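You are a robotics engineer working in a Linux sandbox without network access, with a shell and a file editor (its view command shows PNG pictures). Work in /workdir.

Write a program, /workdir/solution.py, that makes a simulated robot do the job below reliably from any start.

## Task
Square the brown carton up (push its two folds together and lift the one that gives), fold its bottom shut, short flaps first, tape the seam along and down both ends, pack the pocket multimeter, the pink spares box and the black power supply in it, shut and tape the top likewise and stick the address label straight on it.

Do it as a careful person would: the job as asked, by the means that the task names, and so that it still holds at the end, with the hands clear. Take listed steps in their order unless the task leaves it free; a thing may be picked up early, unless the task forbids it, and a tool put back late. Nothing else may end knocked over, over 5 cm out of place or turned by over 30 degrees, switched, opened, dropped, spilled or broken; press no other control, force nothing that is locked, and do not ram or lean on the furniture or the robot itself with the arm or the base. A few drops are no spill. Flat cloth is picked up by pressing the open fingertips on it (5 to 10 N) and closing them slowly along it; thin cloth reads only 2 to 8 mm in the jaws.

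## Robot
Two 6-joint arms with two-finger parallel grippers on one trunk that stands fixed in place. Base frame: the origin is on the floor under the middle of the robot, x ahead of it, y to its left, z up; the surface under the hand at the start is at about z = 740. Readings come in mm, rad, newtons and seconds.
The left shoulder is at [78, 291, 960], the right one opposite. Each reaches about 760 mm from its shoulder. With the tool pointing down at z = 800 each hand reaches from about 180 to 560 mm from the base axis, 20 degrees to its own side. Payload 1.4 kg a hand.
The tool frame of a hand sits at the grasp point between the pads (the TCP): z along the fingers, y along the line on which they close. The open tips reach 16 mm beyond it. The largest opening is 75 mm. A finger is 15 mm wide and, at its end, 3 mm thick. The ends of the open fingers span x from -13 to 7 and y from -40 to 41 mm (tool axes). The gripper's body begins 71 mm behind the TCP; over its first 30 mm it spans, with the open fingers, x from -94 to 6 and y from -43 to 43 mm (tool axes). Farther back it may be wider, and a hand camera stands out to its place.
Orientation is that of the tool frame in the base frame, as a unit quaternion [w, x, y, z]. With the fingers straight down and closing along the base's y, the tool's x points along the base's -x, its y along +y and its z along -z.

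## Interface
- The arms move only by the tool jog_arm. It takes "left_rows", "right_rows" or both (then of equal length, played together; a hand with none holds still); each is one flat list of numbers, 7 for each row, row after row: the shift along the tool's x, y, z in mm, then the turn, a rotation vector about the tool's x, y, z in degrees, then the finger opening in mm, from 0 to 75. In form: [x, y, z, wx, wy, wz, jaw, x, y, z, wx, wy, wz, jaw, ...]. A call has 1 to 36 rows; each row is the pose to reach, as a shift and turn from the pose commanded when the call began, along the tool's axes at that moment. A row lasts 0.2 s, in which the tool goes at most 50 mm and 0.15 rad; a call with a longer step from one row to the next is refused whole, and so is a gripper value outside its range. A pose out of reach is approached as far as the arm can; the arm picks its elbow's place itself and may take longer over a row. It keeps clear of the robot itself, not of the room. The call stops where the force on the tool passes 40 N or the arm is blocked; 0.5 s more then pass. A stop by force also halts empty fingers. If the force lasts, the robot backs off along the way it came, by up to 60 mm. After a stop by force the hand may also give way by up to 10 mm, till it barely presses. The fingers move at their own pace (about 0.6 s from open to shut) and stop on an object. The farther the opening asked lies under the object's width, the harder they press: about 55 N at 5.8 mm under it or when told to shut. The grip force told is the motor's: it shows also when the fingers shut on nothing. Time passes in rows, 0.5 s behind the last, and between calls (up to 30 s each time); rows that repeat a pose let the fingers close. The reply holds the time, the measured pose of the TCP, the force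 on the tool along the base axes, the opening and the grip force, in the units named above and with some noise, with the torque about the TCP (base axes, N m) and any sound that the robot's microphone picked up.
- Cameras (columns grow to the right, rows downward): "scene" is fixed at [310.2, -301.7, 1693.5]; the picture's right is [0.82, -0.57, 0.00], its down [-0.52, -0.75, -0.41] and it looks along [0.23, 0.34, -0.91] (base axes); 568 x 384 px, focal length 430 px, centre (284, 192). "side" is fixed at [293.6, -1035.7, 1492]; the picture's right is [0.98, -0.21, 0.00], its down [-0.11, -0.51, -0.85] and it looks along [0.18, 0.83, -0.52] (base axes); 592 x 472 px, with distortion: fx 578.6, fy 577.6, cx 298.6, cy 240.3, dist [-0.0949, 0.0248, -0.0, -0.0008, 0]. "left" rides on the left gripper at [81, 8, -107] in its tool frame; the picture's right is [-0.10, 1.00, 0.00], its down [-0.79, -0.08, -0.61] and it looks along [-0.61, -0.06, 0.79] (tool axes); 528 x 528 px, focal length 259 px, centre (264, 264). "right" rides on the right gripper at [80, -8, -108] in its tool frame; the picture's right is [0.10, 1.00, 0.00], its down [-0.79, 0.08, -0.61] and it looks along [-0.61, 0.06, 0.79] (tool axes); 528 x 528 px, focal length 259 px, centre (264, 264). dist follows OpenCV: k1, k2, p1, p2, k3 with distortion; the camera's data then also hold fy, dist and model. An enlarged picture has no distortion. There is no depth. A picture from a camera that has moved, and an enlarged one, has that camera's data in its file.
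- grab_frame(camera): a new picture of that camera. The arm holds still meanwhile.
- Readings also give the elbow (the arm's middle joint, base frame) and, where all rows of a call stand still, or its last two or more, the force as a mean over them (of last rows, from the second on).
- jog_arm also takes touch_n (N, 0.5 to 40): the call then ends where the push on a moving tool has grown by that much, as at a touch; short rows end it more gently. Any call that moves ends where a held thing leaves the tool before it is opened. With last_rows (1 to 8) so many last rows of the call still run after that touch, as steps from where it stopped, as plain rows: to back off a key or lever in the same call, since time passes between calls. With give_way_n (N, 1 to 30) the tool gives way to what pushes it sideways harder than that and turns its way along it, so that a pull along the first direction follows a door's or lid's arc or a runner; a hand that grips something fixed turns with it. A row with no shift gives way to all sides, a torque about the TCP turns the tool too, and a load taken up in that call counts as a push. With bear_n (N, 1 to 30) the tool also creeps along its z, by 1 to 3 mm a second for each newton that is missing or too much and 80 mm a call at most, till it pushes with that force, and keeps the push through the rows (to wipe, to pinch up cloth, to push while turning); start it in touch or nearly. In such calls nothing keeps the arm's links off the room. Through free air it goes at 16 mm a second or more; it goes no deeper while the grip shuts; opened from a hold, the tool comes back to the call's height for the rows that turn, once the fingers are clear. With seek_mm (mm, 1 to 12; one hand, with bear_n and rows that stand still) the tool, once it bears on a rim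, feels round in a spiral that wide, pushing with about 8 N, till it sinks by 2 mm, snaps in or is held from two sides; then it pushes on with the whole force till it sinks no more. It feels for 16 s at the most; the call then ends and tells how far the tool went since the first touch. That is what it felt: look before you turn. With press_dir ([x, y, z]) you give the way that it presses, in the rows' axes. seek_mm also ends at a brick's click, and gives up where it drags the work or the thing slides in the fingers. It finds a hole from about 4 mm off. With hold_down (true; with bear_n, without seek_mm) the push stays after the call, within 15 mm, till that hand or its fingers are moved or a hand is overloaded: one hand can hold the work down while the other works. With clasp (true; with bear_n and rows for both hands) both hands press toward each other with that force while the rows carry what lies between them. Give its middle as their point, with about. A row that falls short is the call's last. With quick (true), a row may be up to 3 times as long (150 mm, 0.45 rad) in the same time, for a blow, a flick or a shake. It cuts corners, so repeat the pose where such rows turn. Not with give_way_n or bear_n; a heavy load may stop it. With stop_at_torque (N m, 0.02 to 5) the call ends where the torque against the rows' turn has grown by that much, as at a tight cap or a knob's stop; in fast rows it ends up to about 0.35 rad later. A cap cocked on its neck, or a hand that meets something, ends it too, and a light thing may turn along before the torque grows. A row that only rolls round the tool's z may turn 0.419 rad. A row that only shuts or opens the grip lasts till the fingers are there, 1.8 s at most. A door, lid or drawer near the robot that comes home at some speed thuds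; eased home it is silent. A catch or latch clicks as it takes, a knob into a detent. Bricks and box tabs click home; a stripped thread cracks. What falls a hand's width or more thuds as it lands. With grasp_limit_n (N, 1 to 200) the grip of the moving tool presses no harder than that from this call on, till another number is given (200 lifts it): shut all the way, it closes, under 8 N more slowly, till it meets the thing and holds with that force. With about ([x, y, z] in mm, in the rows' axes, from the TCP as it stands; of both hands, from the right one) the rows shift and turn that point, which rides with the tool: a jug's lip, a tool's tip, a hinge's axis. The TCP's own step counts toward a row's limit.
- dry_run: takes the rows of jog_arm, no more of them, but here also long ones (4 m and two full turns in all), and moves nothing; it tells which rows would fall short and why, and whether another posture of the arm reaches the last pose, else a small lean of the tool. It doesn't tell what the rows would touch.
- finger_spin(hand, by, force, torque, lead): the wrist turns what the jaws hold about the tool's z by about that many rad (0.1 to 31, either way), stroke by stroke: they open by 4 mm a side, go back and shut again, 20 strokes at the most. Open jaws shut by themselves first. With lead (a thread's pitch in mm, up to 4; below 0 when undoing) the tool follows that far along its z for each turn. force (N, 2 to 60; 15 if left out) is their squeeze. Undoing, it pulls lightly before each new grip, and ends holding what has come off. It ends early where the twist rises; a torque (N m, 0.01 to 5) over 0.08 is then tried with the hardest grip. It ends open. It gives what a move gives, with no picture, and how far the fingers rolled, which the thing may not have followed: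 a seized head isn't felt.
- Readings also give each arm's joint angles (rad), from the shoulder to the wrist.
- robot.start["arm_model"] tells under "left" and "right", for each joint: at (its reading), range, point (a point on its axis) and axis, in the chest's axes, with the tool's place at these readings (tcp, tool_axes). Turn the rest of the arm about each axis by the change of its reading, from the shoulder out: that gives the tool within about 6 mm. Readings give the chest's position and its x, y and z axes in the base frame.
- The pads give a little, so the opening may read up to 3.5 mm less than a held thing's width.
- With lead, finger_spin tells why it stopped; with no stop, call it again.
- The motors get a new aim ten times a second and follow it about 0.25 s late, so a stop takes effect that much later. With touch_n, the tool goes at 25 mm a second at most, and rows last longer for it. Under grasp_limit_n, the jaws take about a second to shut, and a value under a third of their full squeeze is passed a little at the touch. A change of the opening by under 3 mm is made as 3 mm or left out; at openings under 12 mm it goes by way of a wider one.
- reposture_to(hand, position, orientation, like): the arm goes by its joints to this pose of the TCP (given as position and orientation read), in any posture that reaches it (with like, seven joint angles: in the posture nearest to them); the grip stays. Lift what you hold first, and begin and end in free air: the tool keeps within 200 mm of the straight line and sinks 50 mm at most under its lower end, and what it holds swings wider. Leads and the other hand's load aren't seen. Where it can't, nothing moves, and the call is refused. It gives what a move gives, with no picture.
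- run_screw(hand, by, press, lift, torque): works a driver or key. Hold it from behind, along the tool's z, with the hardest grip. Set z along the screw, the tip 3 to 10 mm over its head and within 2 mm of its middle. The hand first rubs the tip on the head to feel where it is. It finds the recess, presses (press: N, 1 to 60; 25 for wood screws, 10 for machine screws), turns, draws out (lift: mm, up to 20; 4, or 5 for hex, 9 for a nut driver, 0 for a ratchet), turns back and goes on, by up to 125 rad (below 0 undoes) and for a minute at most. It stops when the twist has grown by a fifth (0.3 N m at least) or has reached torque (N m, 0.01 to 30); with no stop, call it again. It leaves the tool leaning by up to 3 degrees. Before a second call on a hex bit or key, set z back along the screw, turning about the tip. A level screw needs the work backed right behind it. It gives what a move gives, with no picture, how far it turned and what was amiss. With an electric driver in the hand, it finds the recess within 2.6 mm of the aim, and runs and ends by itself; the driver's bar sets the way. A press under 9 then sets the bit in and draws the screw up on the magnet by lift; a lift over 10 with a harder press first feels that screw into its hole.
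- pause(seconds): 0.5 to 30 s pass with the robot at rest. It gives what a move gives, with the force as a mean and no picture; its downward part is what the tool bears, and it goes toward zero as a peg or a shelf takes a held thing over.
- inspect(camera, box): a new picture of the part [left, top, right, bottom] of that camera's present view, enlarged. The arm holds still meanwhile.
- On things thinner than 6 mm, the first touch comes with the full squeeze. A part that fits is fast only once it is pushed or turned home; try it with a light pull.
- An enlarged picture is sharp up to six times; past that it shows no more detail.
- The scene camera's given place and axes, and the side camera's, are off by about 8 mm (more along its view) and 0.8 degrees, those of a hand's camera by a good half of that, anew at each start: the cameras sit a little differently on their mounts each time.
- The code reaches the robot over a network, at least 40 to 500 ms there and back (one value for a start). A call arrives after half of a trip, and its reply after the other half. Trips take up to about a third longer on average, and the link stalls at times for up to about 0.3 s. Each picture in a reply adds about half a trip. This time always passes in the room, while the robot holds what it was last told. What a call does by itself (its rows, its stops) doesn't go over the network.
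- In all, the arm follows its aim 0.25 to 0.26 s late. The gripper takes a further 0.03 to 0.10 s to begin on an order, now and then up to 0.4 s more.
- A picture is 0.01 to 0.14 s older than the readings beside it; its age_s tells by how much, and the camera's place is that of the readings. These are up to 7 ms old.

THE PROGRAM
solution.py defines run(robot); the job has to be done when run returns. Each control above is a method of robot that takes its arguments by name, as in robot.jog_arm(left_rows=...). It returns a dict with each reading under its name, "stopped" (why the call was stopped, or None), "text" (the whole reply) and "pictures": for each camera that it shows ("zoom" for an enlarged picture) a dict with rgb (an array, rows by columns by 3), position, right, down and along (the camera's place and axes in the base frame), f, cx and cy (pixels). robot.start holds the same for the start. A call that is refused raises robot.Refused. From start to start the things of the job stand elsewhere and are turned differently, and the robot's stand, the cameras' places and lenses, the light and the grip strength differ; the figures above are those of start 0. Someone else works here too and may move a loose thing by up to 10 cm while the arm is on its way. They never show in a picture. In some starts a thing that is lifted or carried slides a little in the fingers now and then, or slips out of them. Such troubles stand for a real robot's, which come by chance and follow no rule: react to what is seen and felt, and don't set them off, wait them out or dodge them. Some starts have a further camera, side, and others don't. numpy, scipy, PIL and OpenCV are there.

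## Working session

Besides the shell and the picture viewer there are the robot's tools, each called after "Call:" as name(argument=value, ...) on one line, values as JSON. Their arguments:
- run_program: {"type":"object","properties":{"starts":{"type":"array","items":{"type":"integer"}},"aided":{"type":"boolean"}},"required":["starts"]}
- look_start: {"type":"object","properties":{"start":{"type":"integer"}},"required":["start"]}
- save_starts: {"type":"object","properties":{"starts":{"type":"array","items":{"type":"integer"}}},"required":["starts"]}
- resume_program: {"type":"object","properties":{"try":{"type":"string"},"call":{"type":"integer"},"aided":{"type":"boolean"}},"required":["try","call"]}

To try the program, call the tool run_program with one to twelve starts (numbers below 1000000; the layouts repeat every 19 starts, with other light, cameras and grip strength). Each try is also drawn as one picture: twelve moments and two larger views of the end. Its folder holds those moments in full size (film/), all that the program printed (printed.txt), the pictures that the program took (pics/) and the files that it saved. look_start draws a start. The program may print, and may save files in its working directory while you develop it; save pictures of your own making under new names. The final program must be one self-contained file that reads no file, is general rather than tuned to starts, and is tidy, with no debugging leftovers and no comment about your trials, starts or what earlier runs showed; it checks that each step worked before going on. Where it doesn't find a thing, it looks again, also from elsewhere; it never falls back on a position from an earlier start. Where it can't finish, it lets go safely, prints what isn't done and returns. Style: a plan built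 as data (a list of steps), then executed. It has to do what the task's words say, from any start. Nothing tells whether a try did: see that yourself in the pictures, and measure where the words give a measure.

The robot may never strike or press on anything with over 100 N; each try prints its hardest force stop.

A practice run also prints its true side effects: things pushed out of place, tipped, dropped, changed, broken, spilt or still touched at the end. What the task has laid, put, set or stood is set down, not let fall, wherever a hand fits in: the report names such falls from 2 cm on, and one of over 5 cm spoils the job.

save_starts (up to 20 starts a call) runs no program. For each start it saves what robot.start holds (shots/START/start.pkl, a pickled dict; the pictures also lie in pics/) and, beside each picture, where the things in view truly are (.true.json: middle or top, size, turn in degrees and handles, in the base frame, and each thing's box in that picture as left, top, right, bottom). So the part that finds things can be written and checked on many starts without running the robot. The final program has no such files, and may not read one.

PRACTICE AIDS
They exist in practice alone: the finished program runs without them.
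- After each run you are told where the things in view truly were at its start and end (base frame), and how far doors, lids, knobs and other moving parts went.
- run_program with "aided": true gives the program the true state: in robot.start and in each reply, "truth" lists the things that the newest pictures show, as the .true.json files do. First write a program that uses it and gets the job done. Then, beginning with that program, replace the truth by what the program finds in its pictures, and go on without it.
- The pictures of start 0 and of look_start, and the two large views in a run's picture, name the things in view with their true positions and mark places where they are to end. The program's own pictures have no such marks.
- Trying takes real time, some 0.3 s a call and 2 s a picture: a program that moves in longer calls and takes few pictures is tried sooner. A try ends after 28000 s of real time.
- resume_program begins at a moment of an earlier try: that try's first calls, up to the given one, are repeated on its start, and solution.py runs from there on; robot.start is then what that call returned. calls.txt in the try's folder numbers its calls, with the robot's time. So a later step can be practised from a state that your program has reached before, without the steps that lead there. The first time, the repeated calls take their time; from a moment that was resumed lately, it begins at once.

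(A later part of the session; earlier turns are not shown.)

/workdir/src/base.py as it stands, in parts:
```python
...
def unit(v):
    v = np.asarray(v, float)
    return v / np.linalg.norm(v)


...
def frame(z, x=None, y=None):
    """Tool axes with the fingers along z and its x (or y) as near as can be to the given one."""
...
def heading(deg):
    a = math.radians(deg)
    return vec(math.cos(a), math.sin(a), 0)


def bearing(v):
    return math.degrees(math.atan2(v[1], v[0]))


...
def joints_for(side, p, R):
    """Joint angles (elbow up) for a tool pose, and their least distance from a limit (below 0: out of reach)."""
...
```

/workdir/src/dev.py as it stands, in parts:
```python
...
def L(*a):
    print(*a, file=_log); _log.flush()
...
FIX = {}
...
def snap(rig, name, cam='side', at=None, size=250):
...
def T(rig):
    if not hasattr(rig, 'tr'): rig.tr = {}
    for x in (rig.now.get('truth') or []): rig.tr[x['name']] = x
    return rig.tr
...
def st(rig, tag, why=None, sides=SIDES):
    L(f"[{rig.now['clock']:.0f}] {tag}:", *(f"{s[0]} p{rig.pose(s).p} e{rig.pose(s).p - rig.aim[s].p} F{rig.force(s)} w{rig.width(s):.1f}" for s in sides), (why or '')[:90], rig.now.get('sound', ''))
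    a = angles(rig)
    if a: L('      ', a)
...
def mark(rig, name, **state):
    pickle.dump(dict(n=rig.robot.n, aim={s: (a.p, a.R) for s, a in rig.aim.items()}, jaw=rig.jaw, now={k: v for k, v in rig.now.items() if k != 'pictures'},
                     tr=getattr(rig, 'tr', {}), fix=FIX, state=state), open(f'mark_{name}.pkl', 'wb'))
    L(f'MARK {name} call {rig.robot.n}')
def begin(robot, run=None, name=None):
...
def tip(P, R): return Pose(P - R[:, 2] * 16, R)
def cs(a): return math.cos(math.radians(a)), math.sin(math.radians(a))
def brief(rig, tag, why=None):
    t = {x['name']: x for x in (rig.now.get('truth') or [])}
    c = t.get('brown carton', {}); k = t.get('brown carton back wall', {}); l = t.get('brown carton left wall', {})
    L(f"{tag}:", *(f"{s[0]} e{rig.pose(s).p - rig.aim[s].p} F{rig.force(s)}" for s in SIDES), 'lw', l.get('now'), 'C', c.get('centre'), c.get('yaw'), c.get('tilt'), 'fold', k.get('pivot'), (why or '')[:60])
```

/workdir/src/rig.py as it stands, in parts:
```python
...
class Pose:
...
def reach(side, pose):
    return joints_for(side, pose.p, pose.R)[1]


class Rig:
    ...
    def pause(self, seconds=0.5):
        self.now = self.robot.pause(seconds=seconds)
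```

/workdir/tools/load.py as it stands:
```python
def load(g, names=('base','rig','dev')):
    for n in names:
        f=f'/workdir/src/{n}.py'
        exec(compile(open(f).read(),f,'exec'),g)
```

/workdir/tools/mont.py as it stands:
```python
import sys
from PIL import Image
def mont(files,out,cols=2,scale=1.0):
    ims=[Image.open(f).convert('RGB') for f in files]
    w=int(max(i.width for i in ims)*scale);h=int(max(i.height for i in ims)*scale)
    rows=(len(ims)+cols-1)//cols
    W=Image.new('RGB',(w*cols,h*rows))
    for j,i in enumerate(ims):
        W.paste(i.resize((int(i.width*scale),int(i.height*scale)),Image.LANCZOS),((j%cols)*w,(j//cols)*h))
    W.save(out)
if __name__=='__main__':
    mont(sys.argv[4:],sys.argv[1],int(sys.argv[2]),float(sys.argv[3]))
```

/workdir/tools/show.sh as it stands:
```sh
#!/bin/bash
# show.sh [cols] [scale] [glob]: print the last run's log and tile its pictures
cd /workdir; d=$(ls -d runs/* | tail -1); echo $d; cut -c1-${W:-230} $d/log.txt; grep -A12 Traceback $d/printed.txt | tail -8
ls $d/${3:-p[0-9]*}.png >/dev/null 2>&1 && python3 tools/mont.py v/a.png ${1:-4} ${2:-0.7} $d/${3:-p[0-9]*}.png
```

View /workdir/v/a.png

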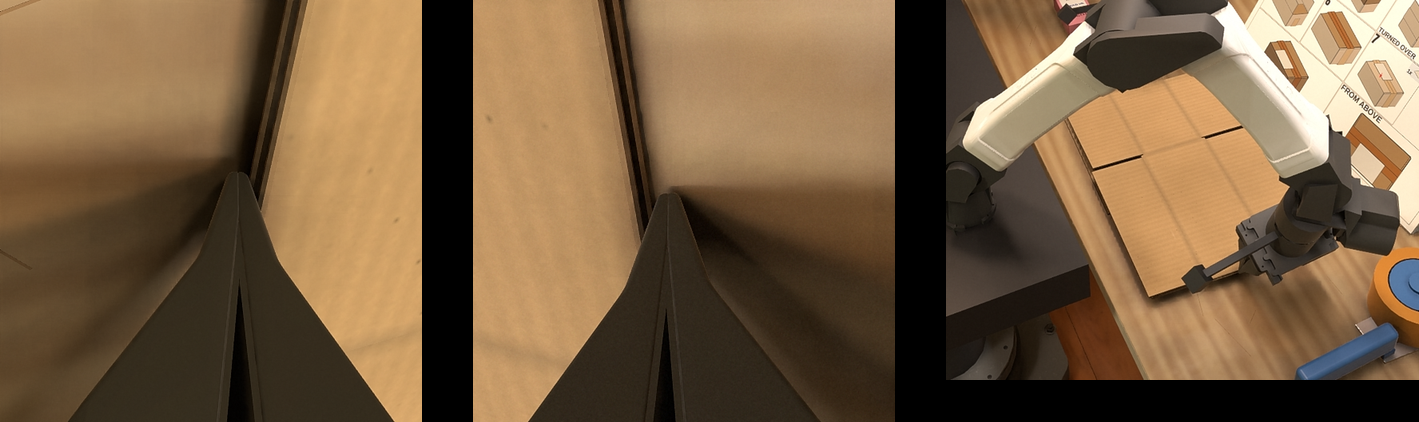

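```bash
cd /workdir; ls runs
cat > solution.py <<'E'
import sys; sys.path.insert(0,'/workdir/tools')
from load import load; load(globals())
def run(robot):
    rig,S=begin(robot,'009','sq'); tr=T(rig)
    C=tr['brown carton']; u=heading(C['yaw']); t=heading(C['yaw']+90); c=vec(*C['centre']); c[2]=TABLE
    u0=S['u'];t0=S['t']
    def lean(a): return frame(-UP*cs(a)[0]+u0*cs(a)[1],x=-t0)
    RR=lean(-30)
    for a,r in ((10,135),(20,135),(35,135),(50,135),(70,135),(90,135)):
        w=rig.go({'right':tip(c+u*(110+r*cs(a)[0])+UP*(12+r*cs(a)[1]),RR)},{'rows':2},speed=60); brief(rig,f'a{a}',w)
        if a in (50,90): snap(rig,f'a{a}','side',c+u*75,330)
    mark(rig,'sq',c=c,u=u,t=t)
    for a in (90,105,120):
        w=rig.go({'left':tip(rig.aim['left']@vec(0,0,16),lean(50)),'right':tip(c+u*(110+r*cs(a)[0])+UP*(12+r*cs(a)[1]),lean(-50))},{'rows':2},speed=60); brief(rig,f'a{a}',w)
        w=rig.go({'right':tip(c+u*(110+r*cs(40)[0])+UP*(12+r*cs(40)[1]),lean(-50))},{'rows':2},speed=100); brief(rig,f'  back',w)
        rig.pause(3); brief(rig,'  wait')
    snap(rig,'end','side',c+u*75,330)
E
```

```text
002_start5
003_start3
003_start7
004_start0
005_start0
006_start6
007_start6
008_start6
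009_start6
```

Call:
resume_program(try="runs/009_start6", call=11, aided=true)

```text
start 6: the program ran to its end; ended at 54 s after 18 calls; force stops 1, the hardest at 42 N; side effects: ship carton left is still touched; ship carton right is still touched; ship adapter is still touched; picture: runs/010_start6/film.png
truly, at the start (base frame, mm): brown carton middle [367.0, -200.0, 742.0], turned -95.0 degrees; pocket multimeter middle [326.0, 247.0, 754.0], turned 87.0 degrees; brown carton inside top [325.0, -197.0, 818.0], turned -95.0 degrees; pink spares box middle [354.0, 121.0, 754.0], turned -3.0 degrees; black power supply middle [389.0, 15.0, 755.0], turned -95.0 degrees; address label middle [519.0, 126.0, 815.0], turned -96.0 degrees; brown carton left bottom flap middle [288.0, -158.0, 748.0], turned to 0.0 degrees (shut 90.0, open 0.0); brown carton front bottom flap middle [281.0, -192.0, 742.0], turned to 0.0 degrees (shut 90.0, open 0.0); brown carton left wall middle [370.0, -166.0, 748.0], turned to 2.0 degrees (shut 90.0, open 0.0); label feeder middle [545.0, 123.0, 777.0], turned -96.0 degrees; brown carton left top flap middle [452.0, -173.0, 748.0], turned to 0.0 degrees (shut 90.0, open 0.0); brown carton front top flap middle [453.0, -209.0, 742.0], turned to 0.0 degrees (shut 90.0, open 0.0); brown carton back bottom flap middle [267.0, -342.0, 751.0], turned to 0.0 degrees (shut 90.0, open 0.0); brown carton back wall middle [353.0, -350.0, 751.0], turned to 178.0 degrees (shut 90.0, open 0.0); brown carton right bottom flap middle [267.0, -377.0, 744.0], turned to -0.0 degrees (shut 90.0, open 0.0); brown carton right wall middle [349.0, -385.0, 744.0], turned to 2.0 degrees (shut 90.0, open 0.0)
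truly, at the end (base frame, mm): brown carton middle [373.0, -191.0, 742.0], turned -91.0 degrees; pocket multimeter middle [326.0, 247.0, 754.0], turned 87.0 degrees; brown carton inside top [331.0, -190.0, 818.0], turned -91.0 degrees; pink spares box middle [354.0, 121.0, 754.0], turned -3.0 degrees; black power supply middle [388.0, 18.0, 755.0], turned -94.0 degrees; address label middle [519.0, 126.0, 815.0], turned -96.0 degrees; brown carton right wall middle [369.0, -356.0, 794.0], turned to 43.9 degrees (shut 90.0, open 0.0); brown carton left wall middle [375.0, -133.0, 797.0], turned to 43.9 degrees (shut 90.0, open 0.0); brown carton right bottom flap middle [287.0, -354.0, 794.0], turned to -0.0 degrees (shut 90.0, open 0.0); brown carton left top flap middle [457.0, -136.0, 796.0], turned to 1.3 degrees (shut 90.0, open 0.0); brown carton back wall middle [371.0, -299.0, 850.0], turned to 136.1 degrees (shut 90.0, open 0.0); brown carton left bottom flap middle [292.0, -131.0, 797.0], turned to 0.0 degrees (shut 90.0, open 0.0); brown carton right top flap middle [452.0, -358.0, 794.0], turned to 0.6 degrees (shut 90.0, open 0.0); brown carton back bottom flap middle [284.0, -296.0, 850.0], turned to 0.0 degrees (shut 90.0, open 0.0); brown carton front top flap middle [460.0, -193.0, 742.0], turned to 0.0 degrees (shut 90.0, open 0.0); brown carton back top flap middle [457.0, -301.0, 850.0], turned to 0.0 degrees (shut 90.0, open 0.0)
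truly, parts that move: brown carton left bottom flap turns from 90 (shut) to 0 (open) degrees: 0 at the start, 0 to 0 on the way, 0 at the end; brown carton front bottom flap turns from 90 (shut) to 0 (open) degrees: 0 at the start, 0 to 0.1 on the way, 0.1 at the end; brown carton left wall turns from 90 (shut) to 0 (open) degrees: 2 at the start, 2 to 92.8 on the way, 43.9 at the end; brown carton left top flap turns from 90 (shut) to 0 (open) degrees: 0 at the start, 0 to 5.7 on the way, 1.3 at the end; brown carton front top flap turns from 90 (shut) to 0 (open) degrees: 0 at the start, 0 to 0 on the way, 0 at the end; brown carton back bottom flap turns from 90 (shut) to 0 (open) degrees: 0 at the start, 0 to 0 on the way, 0 at the end; brown carton back wall turns from 90 (shut) to 0 (open) degrees: 178 at the start, 87.2 to 178 on the way, 136.1 at the end; brown carton right bottom flap turns from 90 (shut) to 0 (open) degrees: -0 at the start, -0 to -0 on the way, -0 at the end
```

```bash
/workdir/tools/show.sh 3 0.8
```

```text
runs/010_start6
a10: l e[-0.5  4.1  0.9] F[0.9 4.4 3.3] r e[  1.  -11.1  -4.4] F[-2.  -1.7  0.1] lw 4.6 C [372.0, -191.0, 745.0] -93.0 2 fold [359.0, -449.0, 767.0] 
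a20: l e[-0.5  4.1  0.9] F[0.3 4.  4.2] r e[  3.3 -14.4  -7.1] F[ 0.4 -5.3  0.1] lw 4.6 C [372.0, -190.0, 751.0] -92.0 5 fold [362.0, -448.0, 787.0] 
a35: l e[-0.5  4.2  0.9] F[1.3 4.  2.4] r e[  7.6 -24.6 -11.9] F[-0.5 -8.7  0.7] lw 5.6 C [374.0, -190.0, 758.0] -92.0 9 fold [367.0, -443.0, 814.0] 
a50: l e[-0.4  4.2  0.9] F[2.1 3.7 3.5] r e[  3.3 -18.6  -8.3] F[ 0.9 -7.7  0.7] lw 42.1 C [373.0, -192.0, 742.0] -92.0 0 fold [364.0, -413.0, 844.0] 
a70: l e[-0.3  4.5  0.8] F[2.  3.8 3.1] r e[  2.2 -21.2  -3.1] F[  1.6 -12.7  15.6] lw 60.8 C [373.0, -191.0, 742.0] -92.0 0 fold [366.0, -375.0, 874.0] 
a90: l e[-0.3  4.7  0.8] F[2.1 3.8 3.1] r e[2.5 4.  8. ] F[ 2.9 -5.  11.9] lw 92.8 C [373.0, -192.0, 743.0] -92.0 1 fold [368.0, -296.0, 893.0] 
MARK sq call 19
a90: l e[1.  0.5 4.8] F[ 1.5  3.7 10.1] r e[1.3 0.2 1.5] F[-1.  -1.   1.2] lw 65.6 C [371.0, -192.0, 783.0] -94.0 20 fold [357.0, -305.0, 972.0] 
  back: l e[ 1.  -0.6  5.3] F[0.9 2.2 7.5] r e[ 0.5 -0.3 -0.6] F[-2.   0.9  0.1] lw 45.3 C [370.0, -199.0, 742.0] -94.0 0 fold [355.0, -414.0, 850.0] 
  wait: l e[ 1.  -0.7  5.4] F[-0.6  2.5  8.2] r e[ 0.6 -0.3 -0.6] F[-0.8  1.4  1.2] lw 45.3 C [370.0, -199.0, 742.0] -94.0 0 fold [355.0, -414.0, 850.0] 
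a105: l e[ 1.  -0.8  5.5] F[-0.2  1.8  8.3] r e[-1.  -1.1 -3.2] F[ 2.1 -2.  -1.1] lw 52.5 C [371.0, -180.0, 808.0] -95.0 37 fold [364.0, -266.0, 1026.0] 
  back: l e[ 1.  -0.9  5.6] F[0.2 3.6 7.4] r e[-0.1  0.7 -0.2] F[-2.4  1.3  0.4] lw 45.7 C [372.0, -200.0, 742.0] -93.0 0 fold [359.0, -414.0, 851.0] 
  wait: l e[ 1.  -1.   5.6] F[-0.7  3.2  8.5] r e[ 0.   0.7 -0.2] F[-1.7  1.2  0.7] lw 45.7 C [372.0, -200.0, 742.0] -93.0 0 fold [359.0, -414.0, 851.0] 
a120: l e[0. 0. 0.] F[0.5 4.  3.3] r e[0. 0. 0.] F[-4.  -1.6  1.4] lw 44.9 C [373.0, -174.0, 799.0] -92.0 31 fold [367.0, -303.0, 1003.0] stopped in row 17 (right hand): the force on the tool passed
  back: l e[ 1.1 -2.3  0.4] F[-0.7  1.3  1.3] r e[-1.3  6.2 -4.2] F[-1.5  0.7  1. ] lw 43.9 C [373.0, -191.0, 742.0] -91.0 0 fold [368.0, -409.0, 848.0] 
  wait: l e[ 1.1 -2.3  0.4] F[-0.4  0.7  3.4] r e[-1.3  6.2 -4.2] F[-1.9  2.3  0.2] lw 43.9 C [373.0, -191.0, 742.0] -91.0 0 fold [368.0, -409.0, 848.0] 
```

View /workdir/v/a.png

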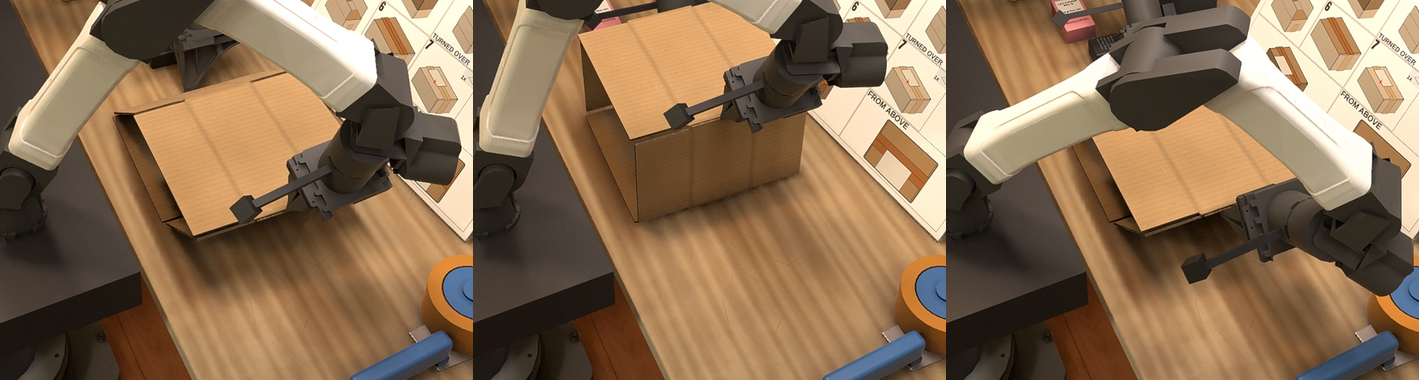

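```bash
cd /workdir
cat >> src/dev.py <<'E'
def ray_to(pic, uv, z):
    uv = np.asarray(uv, float)
    d = np.asarray(pic['along']) + np.multiply.outer((uv[..., 0] - pic['cx']) / pic['f'], pic['right']) + np.multiply.outer((uv[..., 1] - pic['cy']) / pic['f'], pic['down'])
    return pic['position'] + d * ((z - pic['position'][2]) / d[..., 2])[..., None]
def rough_gun(pic):
    im = pic['rgb'].astype(int)
    m = ((im[..., 2] > im[..., 0] + 10) & (im[..., 2] > im[..., 1] + 3)).astype(np.uint8)
    n, lab, stt, cen = cv2.connectedComponentsWithStats(m)
    out = []
    for i in np.argsort(-stt[1:, 4])[:5] + 1:
        ys, xs = np.nonzero(lab == i)
        P = ray_to(pic, np.c_[xs, ys], 790.)
        if P[:, 1].mean() > -300 or len(xs) < 80: continue
        ev = np.linalg.eigvalsh(np.cov(P[:, :2].T)); out.append((ev[1] / ev[0], P.mean(0)))
    out = sorted(out[:2], key=lambda a: a[0])
    return out[0][1], out[1][1]
def follow(rig, side, goals, **k):
    for g in goals:
        if reach(side, g) < 0.03: L('unreachable', side, g.p, joints_for(side, g.p, g.R)); return False
    w = rig.go(*[{side: g} for g in goals], {'rows': 2}, **k)
    if w: L('stop', w)
    return not w
E
cat > solution.py <<'E'
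import sys; sys.path.insert(0,'/workdir/tools')
from load import load; load(globals())
def run(robot):
    rig,S=begin(robot); tr=T(rig)
    hub,han=rough_gun(FIX['side']); L(hub,han)
    ci=tr['brown carton inside']; u=heading(ci['yaw']); t=heading(ci['yaw']+90)
    c=vec(*ci['top'])+t*42; c[2]=TABLE
    rig.go({'left':Pose((250,330,980),rig.aim['left'].R),'left_jaw':0,'right_jaw':0})
    def view(side,target,dist,az,tilt,tag,roll=0):
        # camera looks at target from heading az (camera stands at target + heading(az)), tilt from vertical
        along=-UP*cs(tilt)[0]-heading(az)*cs(tilt)[1]
        # tool z is 37 deg from the camera's axis
        Rt=frame(-UP,x=heading(az)); Rt=rot(np.cross(UP,heading(az)),tilt-20)@Rt
        Rt=rot(along,roll)@Rt
        p=target-along*dist-Rt@vec(80,0,-107)
        g=Pose(p,Rt)
        if follow(rig,side,[g]):
            snap(rig,tag,side); return True
    for k,(tg,d,az,ti,ro) in enumerate([(c+u*75,330,180,20,0),(c+u*75,330,130,20,0),(c+u*75,330,240,20,0),(c+u*75,330,100,20,0),(c+u*75,330,280,25,0),(c+u*75,350,180,45,0),(c+u*75,350,230,55,0),(c+u*75,350,270,60,0),(c+u*75,280,180,5,0),(c+u*75,330,200,30,25),(c+u*75,330,200,30,-25),(c+u*75,330,180,20,0)]):
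        view('right',tg,d,az,ti,f'cal{k}',ro)
    gd=unit(hub-han); ga=bearing(-gd)
    view('right',hub,250,ga,5,'gun')
    view('right',hub+gd*110,230,ga,15,'gun'); snap(rig,'gunz','right',hub+gd*110-UP*20,70)
    view('right',hub+gd*110,250,ga-70,40,'gun'); snap(rig,'gunz','right',hub+gd*110-UP*20,70)
    view('right',hub-gd*30,270,ga-60,40,'gun')
    rig.go({'right':Pose((250,-330,980),frame(-UP,x=(-1,0,0)))})
    snap(rig,'gun','side',hub-UP*20,200); snap(rig,'gun','scene',hub-UP*20,230)
    snap(rig,'car','side',c+u*75,260); snap(rig,'car','scene',c+u*75,300)
    rig.go({'right':Pose((150,-550,980),frame(-UP,x=heading(120)))})
    for k,(tg,d,az,ti,ro) in enumerate([(c+u*20,330,180,20,0),(c+u*20,330,130,30,0),(c+u*20,330,220,20,0),(c+u*20,330,80,20,0),(c+u*20,350,130,50,0),(c+u*20,350,100,60,0),(c+u*20,330,150,30,25),(c+u*20,330,150,30,-25)]):
        view('left',tg,d,az,ti,f'cal{k}',ro)
E
```

```text
(no output)
```

Call:
run_program(starts=[6], aided=true)

```text
start 6: the program ran to its end; ended at 58 s after 38 calls; force stops 0; side effects: none; picture: runs/011_start6/film.png
truly, at the start (base frame, mm): brown carton middle [367.0, -200.0, 742.0], turned -95.0 degrees; pocket multimeter middle [326.0, 247.0, 754.0], turned 87.0 degrees; brown carton inside top [325.0, -197.0, 818.0], turned -95.0 degrees; pink spares box middle [354.0, 121.0, 754.0], turned -3.0 degrees; black power supply middle [389.0, 15.0, 755.0], turned -95.0 degrees; address label middle [519.0, 126.0, 815.0], turned -96.0 degrees; brown carton left bottom flap middle [288.0, -158.0, 748.0], turned to 0.0 degrees (shut 90.0, open 0.0); brown carton front bottom flap middle [281.0, -192.0, 742.0], turned to 0.0 degrees (shut 90.0, open 0.0); brown carton left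 wall middle [370.0, -166.0, 748.0], turned to 2.0 degrees (shut 90.0, open 0.0); label feeder middle [545.0, 123.0, 777.0], turned -96.0 degrees; brown carton left top flap middle [452.0, -173.0, 748.0], turned to 0.0 degrees (shut 90.0, open 0.0); brown carton front top flap middle [453.0, -209.0, 742.0], turned to 0.0 degrees (shut 90.0, open 0.0); brown carton back bottom flap middle [267.0, -342.0, 751.0], turned to 0.0 degrees (shut 90.0, open 0.0); brown carton back wall middle [353.0, -350.0, 751.0], turned to 178.0 degrees (shut 90.0, open 0.0); brown carton right bottom flap middle [267.0, -377.0, 744.0], turned to -0.0 degrees (shut 90.0, open 0.0); brown carton right wall middle [349.0, -385.0, 744.0], turned to 2.0 degrees (shut 90.0, open 0.0)
truly, at the end (base frame, mm): brown carton middle [367.0, -200.0, 742.0], turned -95.0 degrees; pocket multimeter middle [326.0, 247.0, 754.0], turned 87.0 degrees; brown carton inside top [325.0, -197.0, 818.0], turned -95.0 degrees; pink spares box middle [354.0, 121.0, 754.0], turned -3.0 degrees; black power supply middle [389.0, 15.0, 755.0], turned -95.0 degrees; address label middle [519.0, 126.0, 815.0], turned -96.0 degrees; brown carton left bottom flap middle [288.0, -158.0, 748.0], turned to 0.0 degrees (shut 90.0, open 0.0); brown carton left wall middle [370.0, -166.0, 748.0], turned to 2.0 degrees (shut 90.0, open 0.0); brown carton front bottom flap middle [281.0, -192.0, 742.0], turned to 0.0 degrees (shut 90.0, open 0.0); brown carton left top flap middle [452.0, -173.0, 748.0], turned to 0.0 degrees (shut 90.0, open 0.0); brown carton front top flap middle [453.0, -209.0, 742.0], turned to 0.0 degrees (shut 90.0, open 0.0); label feeder middle [545.0, 123.0, 777.0], turned -96.0 degrees; brown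 carton right bottom flap middle [267.0, -377.0, 744.0], turned to -0.0 degrees (shut 90.0, open 0.0); brown carton back bottom flap middle [267.0, -342.0, 751.0], turned to 0.0 degrees (shut 90.0, open 0.0); brown carton back wall middle [353.0, -350.0, 751.0], turned to 178.0 degrees (shut 90.0, open 0.0); brown carton back top flap middle [439.0, -358.0, 751.0], turned to 0.0 degrees (shut 90.0, open 0.0)
truly, parts that move: brown carton left bottom flap turns from 90 (shut) to 0 (open) degrees: 0 at the start, 0 to 0 on the way, 0 at the end; brown carton front bottom flap turns from 90 (shut) to 0 (open) degrees: 0 at the start, 0 to 0 on the way, 0 at the end; brown carton left wall turns from 90 (shut) to 0 (open) degrees: 2 at the start, 2 to 2 on the way, 2 at the end; brown carton left top flap turns from 90 (shut) to 0 (open) degrees: 0 at the start, 0 to 0 on the way, 0 at the end; brown carton front top flap turns from 90 (shut) to 0 (open) degrees: 0 at the start, 0 to 0 on the way, 0 at the end; brown carton back bottom flap turns from 90 (shut) to 0 (open) degrees: 0 at the start, 0 to 0 on the way, 0 at the end; brown carton back wall turns from 90 (shut) to 0 (open) degrees: 178 at the start, 178 to 178 on the way, 178 at the end; brown carton right bottom flap turns from 90 (shut) to 0 (open) degrees: -0 at the start, -0 to -0 on the way, -0 at the end
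```

```bash
/workdir/tools/show.sh 4 0.8 'p*gun*'; ls /workdir/runs/011*/p*.png | xargs -n1 basename | tr '\n' ' '
```

```text
runs/011_start6
[ 531.4 -560.5  790. ] [ 401.  -600.5  790. ]
stop out of reach
unreachable right [ 360.3 -448.4  884.5] (array([-0.6,  0.6,  1.5,  1.5,  1. , -2.3]), np.float64(-0.2798199564962287))
unreachable right [ 558.  -552.3  915. ] (array([-0.4,  1.3,  0.2,  1.8,  1.7, -0.7]), -2.1016983470343518)
unreachable right [ 646.9 -525.   898.6] (array([-0.3,  1.3,  0.2,  1.7,  1.6, -0.6]), -2.779477441638776)
unreachable right [ 607.1 -489.1  908.3] (array([-0.3,  1.2,  0.2,  1.4,  1.8,  0.6]), -0.6954081161239477)
unreachable left [ 332.2 -220.6  943.1] (array([1. , 1.2, 0.2, 1.7, 1.6, 1. ]), -1.893318446511745)
unreachable left [ 321.6 -168.8  934.3] (array([1.1, 1.2, 0.2, 1.6, 1.6, 0.2]), -0.7656565971420112)
unreachable left [ 339.9 -241.7  943.1] (array([1. , 1.2, 0.2, 1.7, 1.6, 1.7]), -1.7822581981549603)
unreachable left [ 370.8 -188.2  943.1] (array([ 1.1,  1.2,  0.2,  1.7,  1.6, -0.7]), -1.9353119897422062)
unreachable left [ 295.7 -199.3  932.5] (array([1.2, 1.2, 0.2, 1.6, 1.8, 0.3]), -1.3210085517569288)
unreachable left [ 312.  -171.1  932.5] (array([1. , 1.2, 0.2, 1.5, 1.5, 0.9]), -0.1473274656103797)
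p01_cal0_right.png p02_cal1_right.png p03_cal2_right.png p04_cal3_right.png p05_cal4_right.png p06_cal6_right.png p07_cal8_right.png p08_cal9_right.png p09_cal10_right.png p10_cal11_right.png p11_gunz_right.png p12_gunz_right.png p13_gun_right.png p14_gun_side.png p15_gun_scene.png p16_car_side.png p17_car_scene.png p18_cal4_left.png p19_cal5_left.png 
```

View /workdir/v/a.png

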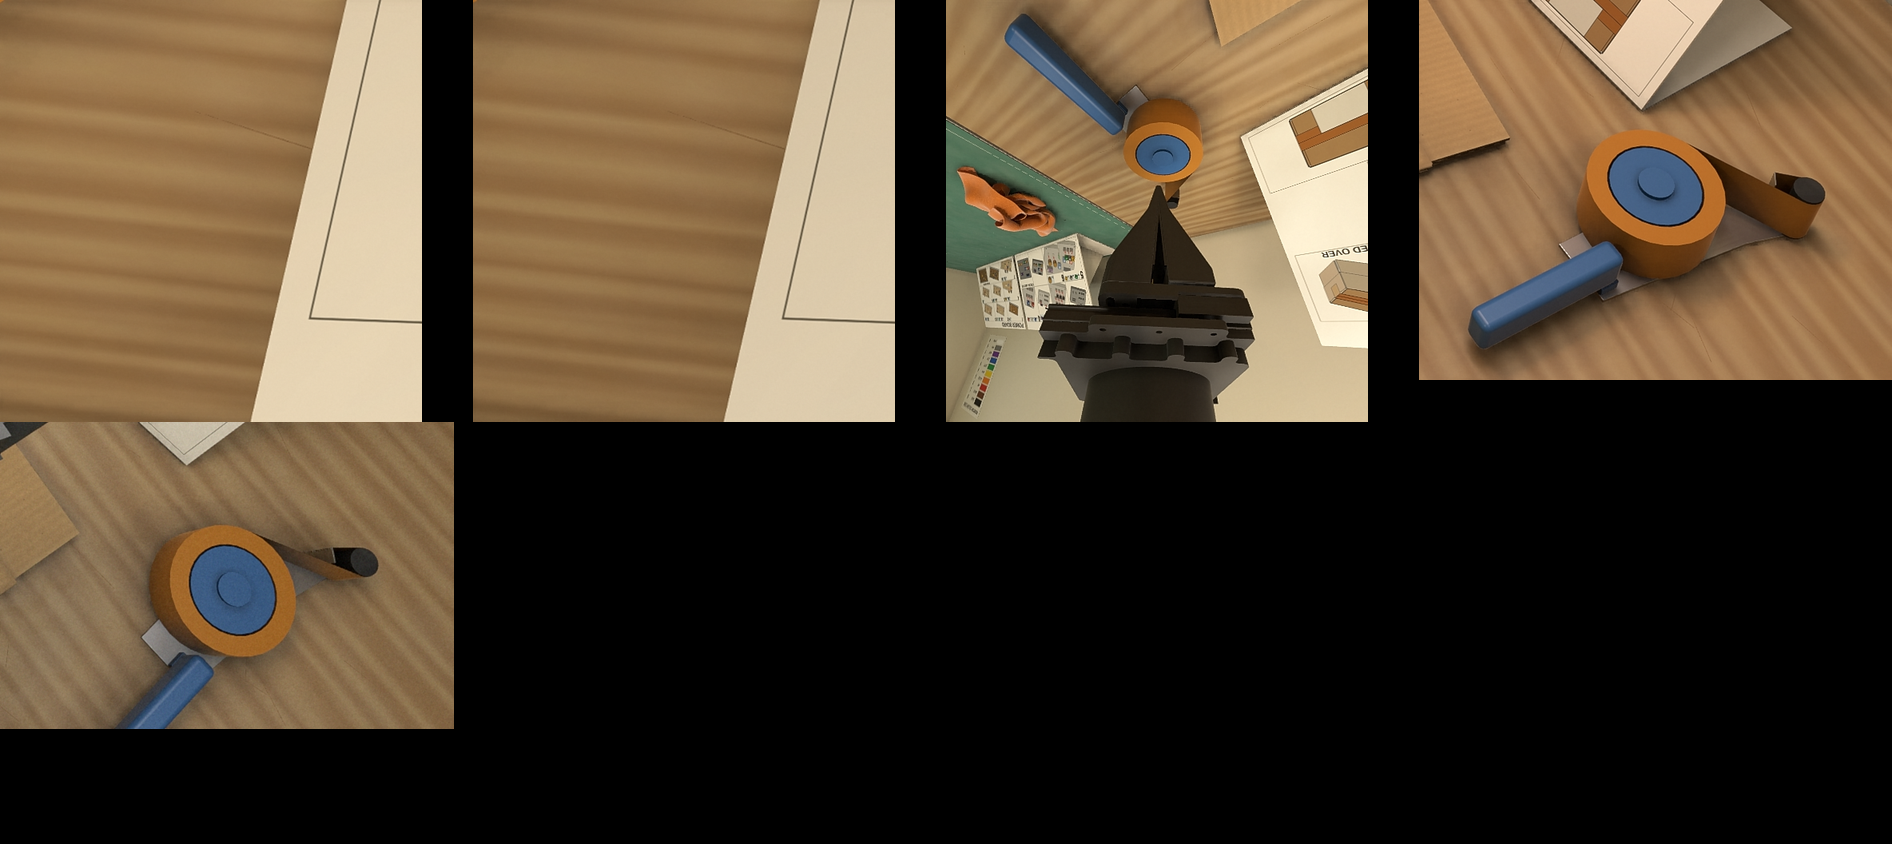

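```bash
cd /workdir; cat > src/cam.py <<'E'
class View:
    """A picture with its camera: pose.R has the picture's right, down and along as columns."""

    def __init__(self, pic, pose=None):
        self.rgb = pic["rgb"]
        self.f, self.fy = pic["f"], pic.get("fy", pic["f"])
        self.centre = vec(pic["cx"], pic["cy"]) - 0.5
        self.dist = np.asarray(pic.get("dist", np.zeros(5)), float)
        axes = np.column_stack([pic["right"], pic["down"], pic["along"]])
        self.told = Pose(pic["position"], Rotation.from_matrix(axes).as_matrix())
        self.pose = pose or self.told
        self.size = vec(self.rgb.shape[1], self.rgb.shape[0])
        self.soft = cv2.GaussianBlur(self.rgb.astype(np.float32), (0, 0), 0.7)

    def project(self, points, pose=None):
        pose = pose or self.pose
        q = (np.asarray(points, float) - pose.p) @ pose.R
        xy = q[..., :2] / np.maximum(q[..., 2:], 1.0)
        r2 = np.minimum(np.sum(xy * xy, -1, keepdims=True), 1.5)
        return xy * (1 + self.dist[0] * r2 + self.dist[1] * r2 * r2) * vec(self.f, self.fy) + self.centre

    def rays(self, uv):
        xy = seen = (np.asarray(uv, float) - self.centre) / vec(self.f, self.fy)
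        for _ in range(4):
            r2 = np.sum(xy * xy, -1, keepdims=True)
            xy = seen / (1 + self.dist[0] * r2 + self.dist[1] * r2 * r2)
        return np.concatenate([xy, np.ones_like(xy[..., :1])], -1) @ self.pose.R.T

    def on_level(self, uv, z):
        d = self.rays(uv)
        return self.pose.p + d * ((z - self.pose.p[2]) / np.minimum(d[..., 2], -1e-3))[..., None]

    def inside(self, uv, margin=2):
        return np.all((uv >= margin) & (uv <= self.size - 1 - margin), -1)

    def sample(self, uv, image=None):
        uv = np.asarray(uv, np.float32)
        grid = uv.reshape(-1, uv.shape[-2] if uv.ndim > 1 else 1, 2)
        out = cv2.remap(self.soft if image is None else image, grid[..., 0], grid[..., 1], cv2.INTER_LINEAR, borderMode=cv2.BORDER_REPLICATE)
        return out.reshape(uv.shape[:-1] + out.shape[2:])
E
cat > tools/off.py <<'E'
import sys,glob,pickle,os; sys.path.insert(0,'/workdir/tools')
from load import load; load(globals(),('base','rig','cam'))
from PIL import Image
np.set_printoptions(precision=1, suppress=True, linewidth=200)
def loadview(png):
    d=pickle.load(open(png[:-4]+'.pkl','rb')); d['rgb']=np.array(Image.open(png).convert('RGB'))
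    v=View(d); v.meta=d; return v
def draw(v,segs,pose=None,col=(0,255,0),im=None,k=1):
    if im is None: im=cv2.resize(v.rgb,None,fx=k,fy=k,interpolation=cv2.INTER_CUBIC).copy()
    for a,b in segs:
        P=np.linspace(a,b,8); uv=(v.project(P,pose)+.5)*k-.5
        if np.abs(uv).max()<2e4: cv2.polylines(im,[np.round(uv*16).astype(np.int32)],False,col,1,cv2.LINE_AA,4)
    return im
def tile(ims,out,cols,scale=1):
    w=max(i.shape[1] for i in ims);h=max(i.shape[0] for i in ims); rows=(len(ims)+cols-1)//cols
    W=np.zeros((h*rows,w*cols,3),np.uint8)
    for j,i in enumerate(ims): W[(j//cols)*h:(j//cols)*h+i.shape[0],(j%cols)*w:(j%cols)*w+i.shape[1]]=i
    Image.fromarray(W).resize((int(W.shape[1]*scale),int(W.shape[0]*scale)),Image.LANCZOS).save(out)
E
cat > tools/cal1.py <<'E'
exec(open('/workdir/tools/off.py').read())
def flat(c,yaw):
    u=heading(yaw);t=heading(yaw+90)
    P=lambda a,b:c+u*a+t*b+UP*(12.2 if a>=40 else 7+5.2*(a+110)/150)
    o=[(-110,-44.5),(-107,-44.5),(-107,-120.5),(37,-120.5),(37,-46),(43,-46),(43,-124),(257,-124),(257,-48),(260,-48),(260,48),(257,48),(257,124),(43,124),(43,46),(37,46),(37,120.5),(-107,120.5),(-107,44.5),(-110,44.5)]
    return [(P(*a),P(*b)) for a,b in zip(o,o[1:]+o[:1])]
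segs=flat(vec(366.8,-200.3,740),-95.3)
ims=[]
for f in sorted(glob.glob('/workdir/runs/011*/p*ca*.png')):
    v=loadview(f); ims.append(draw(v,segs))
tile([ims[i] for i in (0,1,2,3,5,7,10,11,12)],'/workdir/v/a.png',3,0.9)
E
python3 tools/cal1.py
```

```text
(no output)
```

View /workdir/v/a.png

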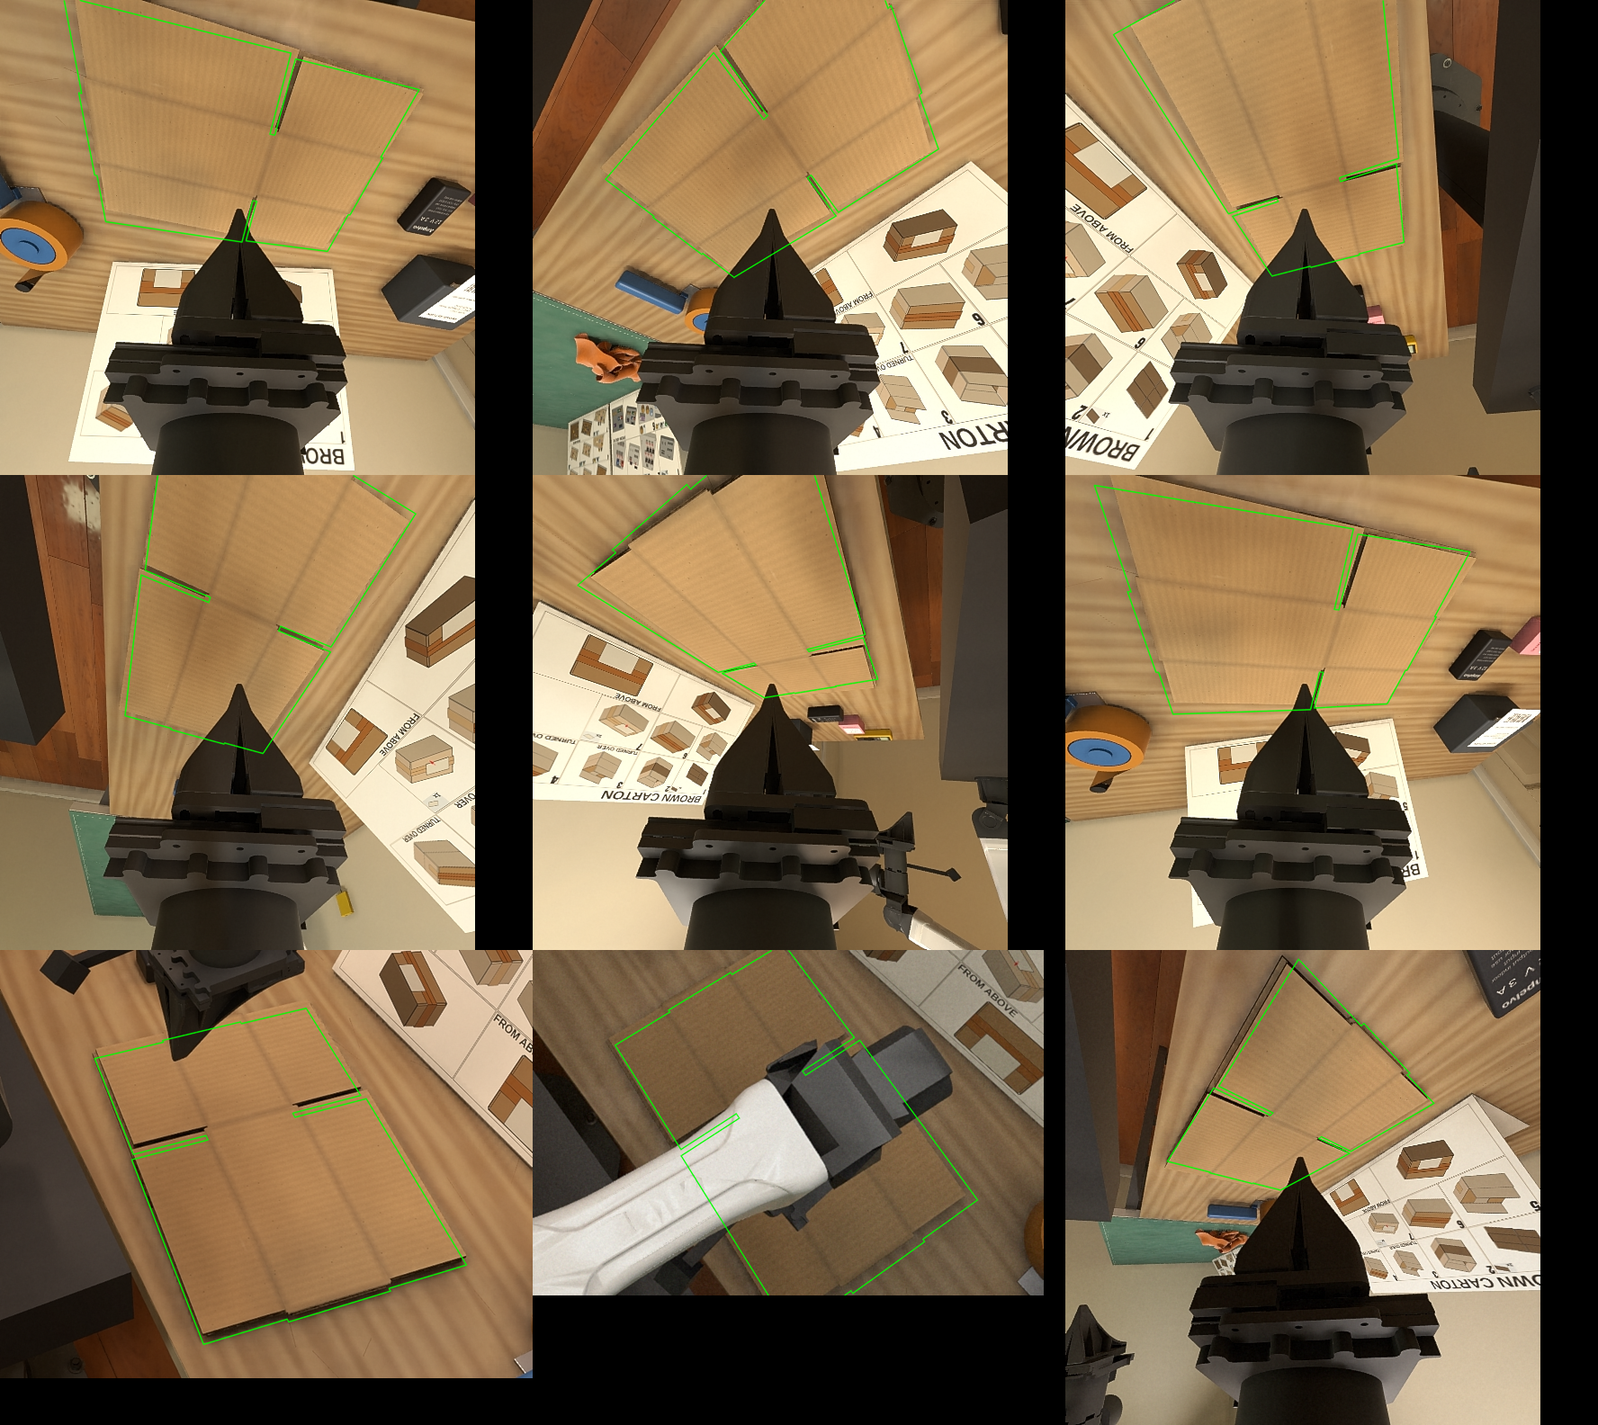

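```bash
cd /workdir; cat >> tools/off.py <<'E'
import json
def loadpic(png):
    d=json.load(open(png[:-4]+'.json')); d['rgb']=np.array(Image.open(png).convert('RGB')); return View(d)
def ortho(v,origin,xdir,z,xr,yr,k=3,grid=10):
    xs=np.arange(xr[0],xr[1],1/k); ys=np.arange(yr[1],yr[0],-1/k)
    X,Y=np.meshgrid(xs,ys); yd=np.cross(UP,xdir)
    P=np.asarray(origin,float)+X[...,None]*xdir+Y[...,None]*yd; P[...,2]=z
    im=v.sample(v.project(P),v.rgb).copy()
    if grid:
        for x in range(int(np.ceil(xr[0]/grid))*grid,xr[1],grid):
            for y in range(int(np.ceil(yr[0]/grid))*grid,yr[1],grid):
                p=(int((x-xr[0])*k),int((yr[1]-y)*k)); cv2.circle(im,p,2 if x%50==0 and y%50==0 else 1,(0,255,0) if x or y else (255,0,0),-1)
    return im
E
cat > tools/gun1.py <<'E'
exec(open('/workdir/tools/off.py').read())
def blobs(v):
    im=v.rgb.astype(int); m=((im[...,2]>im[...,0]+10)&(im[...,2]>im[...,1]+3)).astype(np.uint8)
    n,lab,st,cen=cv2.connectedComponentsWithStats(m); out=[]
    for i in np.argsort(-st[1:,4])[:2]+1:
        ys,xs=np.nonzero(lab==i); P=v.on_level(np.c_[xs,ys],795.)
        ev,E=np.linalg.eigh(np.cov(P[:,:2].T)); out.append((ev[1]/ev[0],P.mean(0),E[:,1],4*np.sqrt(ev)))
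    return sorted(out,key=lambda a:a[0])
ims=[]
for f in ('/workdir/runs/003_start3/pics/001_zoom.png','/workdir/runs/003_start7/pics/004_zoom.png'):
    v=loadpic(f); b=blobs(v); hub=b[0][1]; d=np.r_[b[1][2],0]; d*=np.sign(d@(hub-b[1][1])); print(hub,bearing(d),b[0][3],v.pose.p)
    for z in (795,742): ims.append(ortho(v,hub,d,z,(-190,150),(-75,75),k=2.6))
tile(ims,'/workdir/v/a.png',2)
E
python3 tools/gun1.py
```

```text
[ 509.3 -554.5  795. ] 14.14703520337654 [71.6 72.1] [   60.  -1021.1  1589.5]
[ 555.7 -481.5  795. ] 9.706906222177858 [72.  72.5] [ 315.6   38.  1751.3]
```

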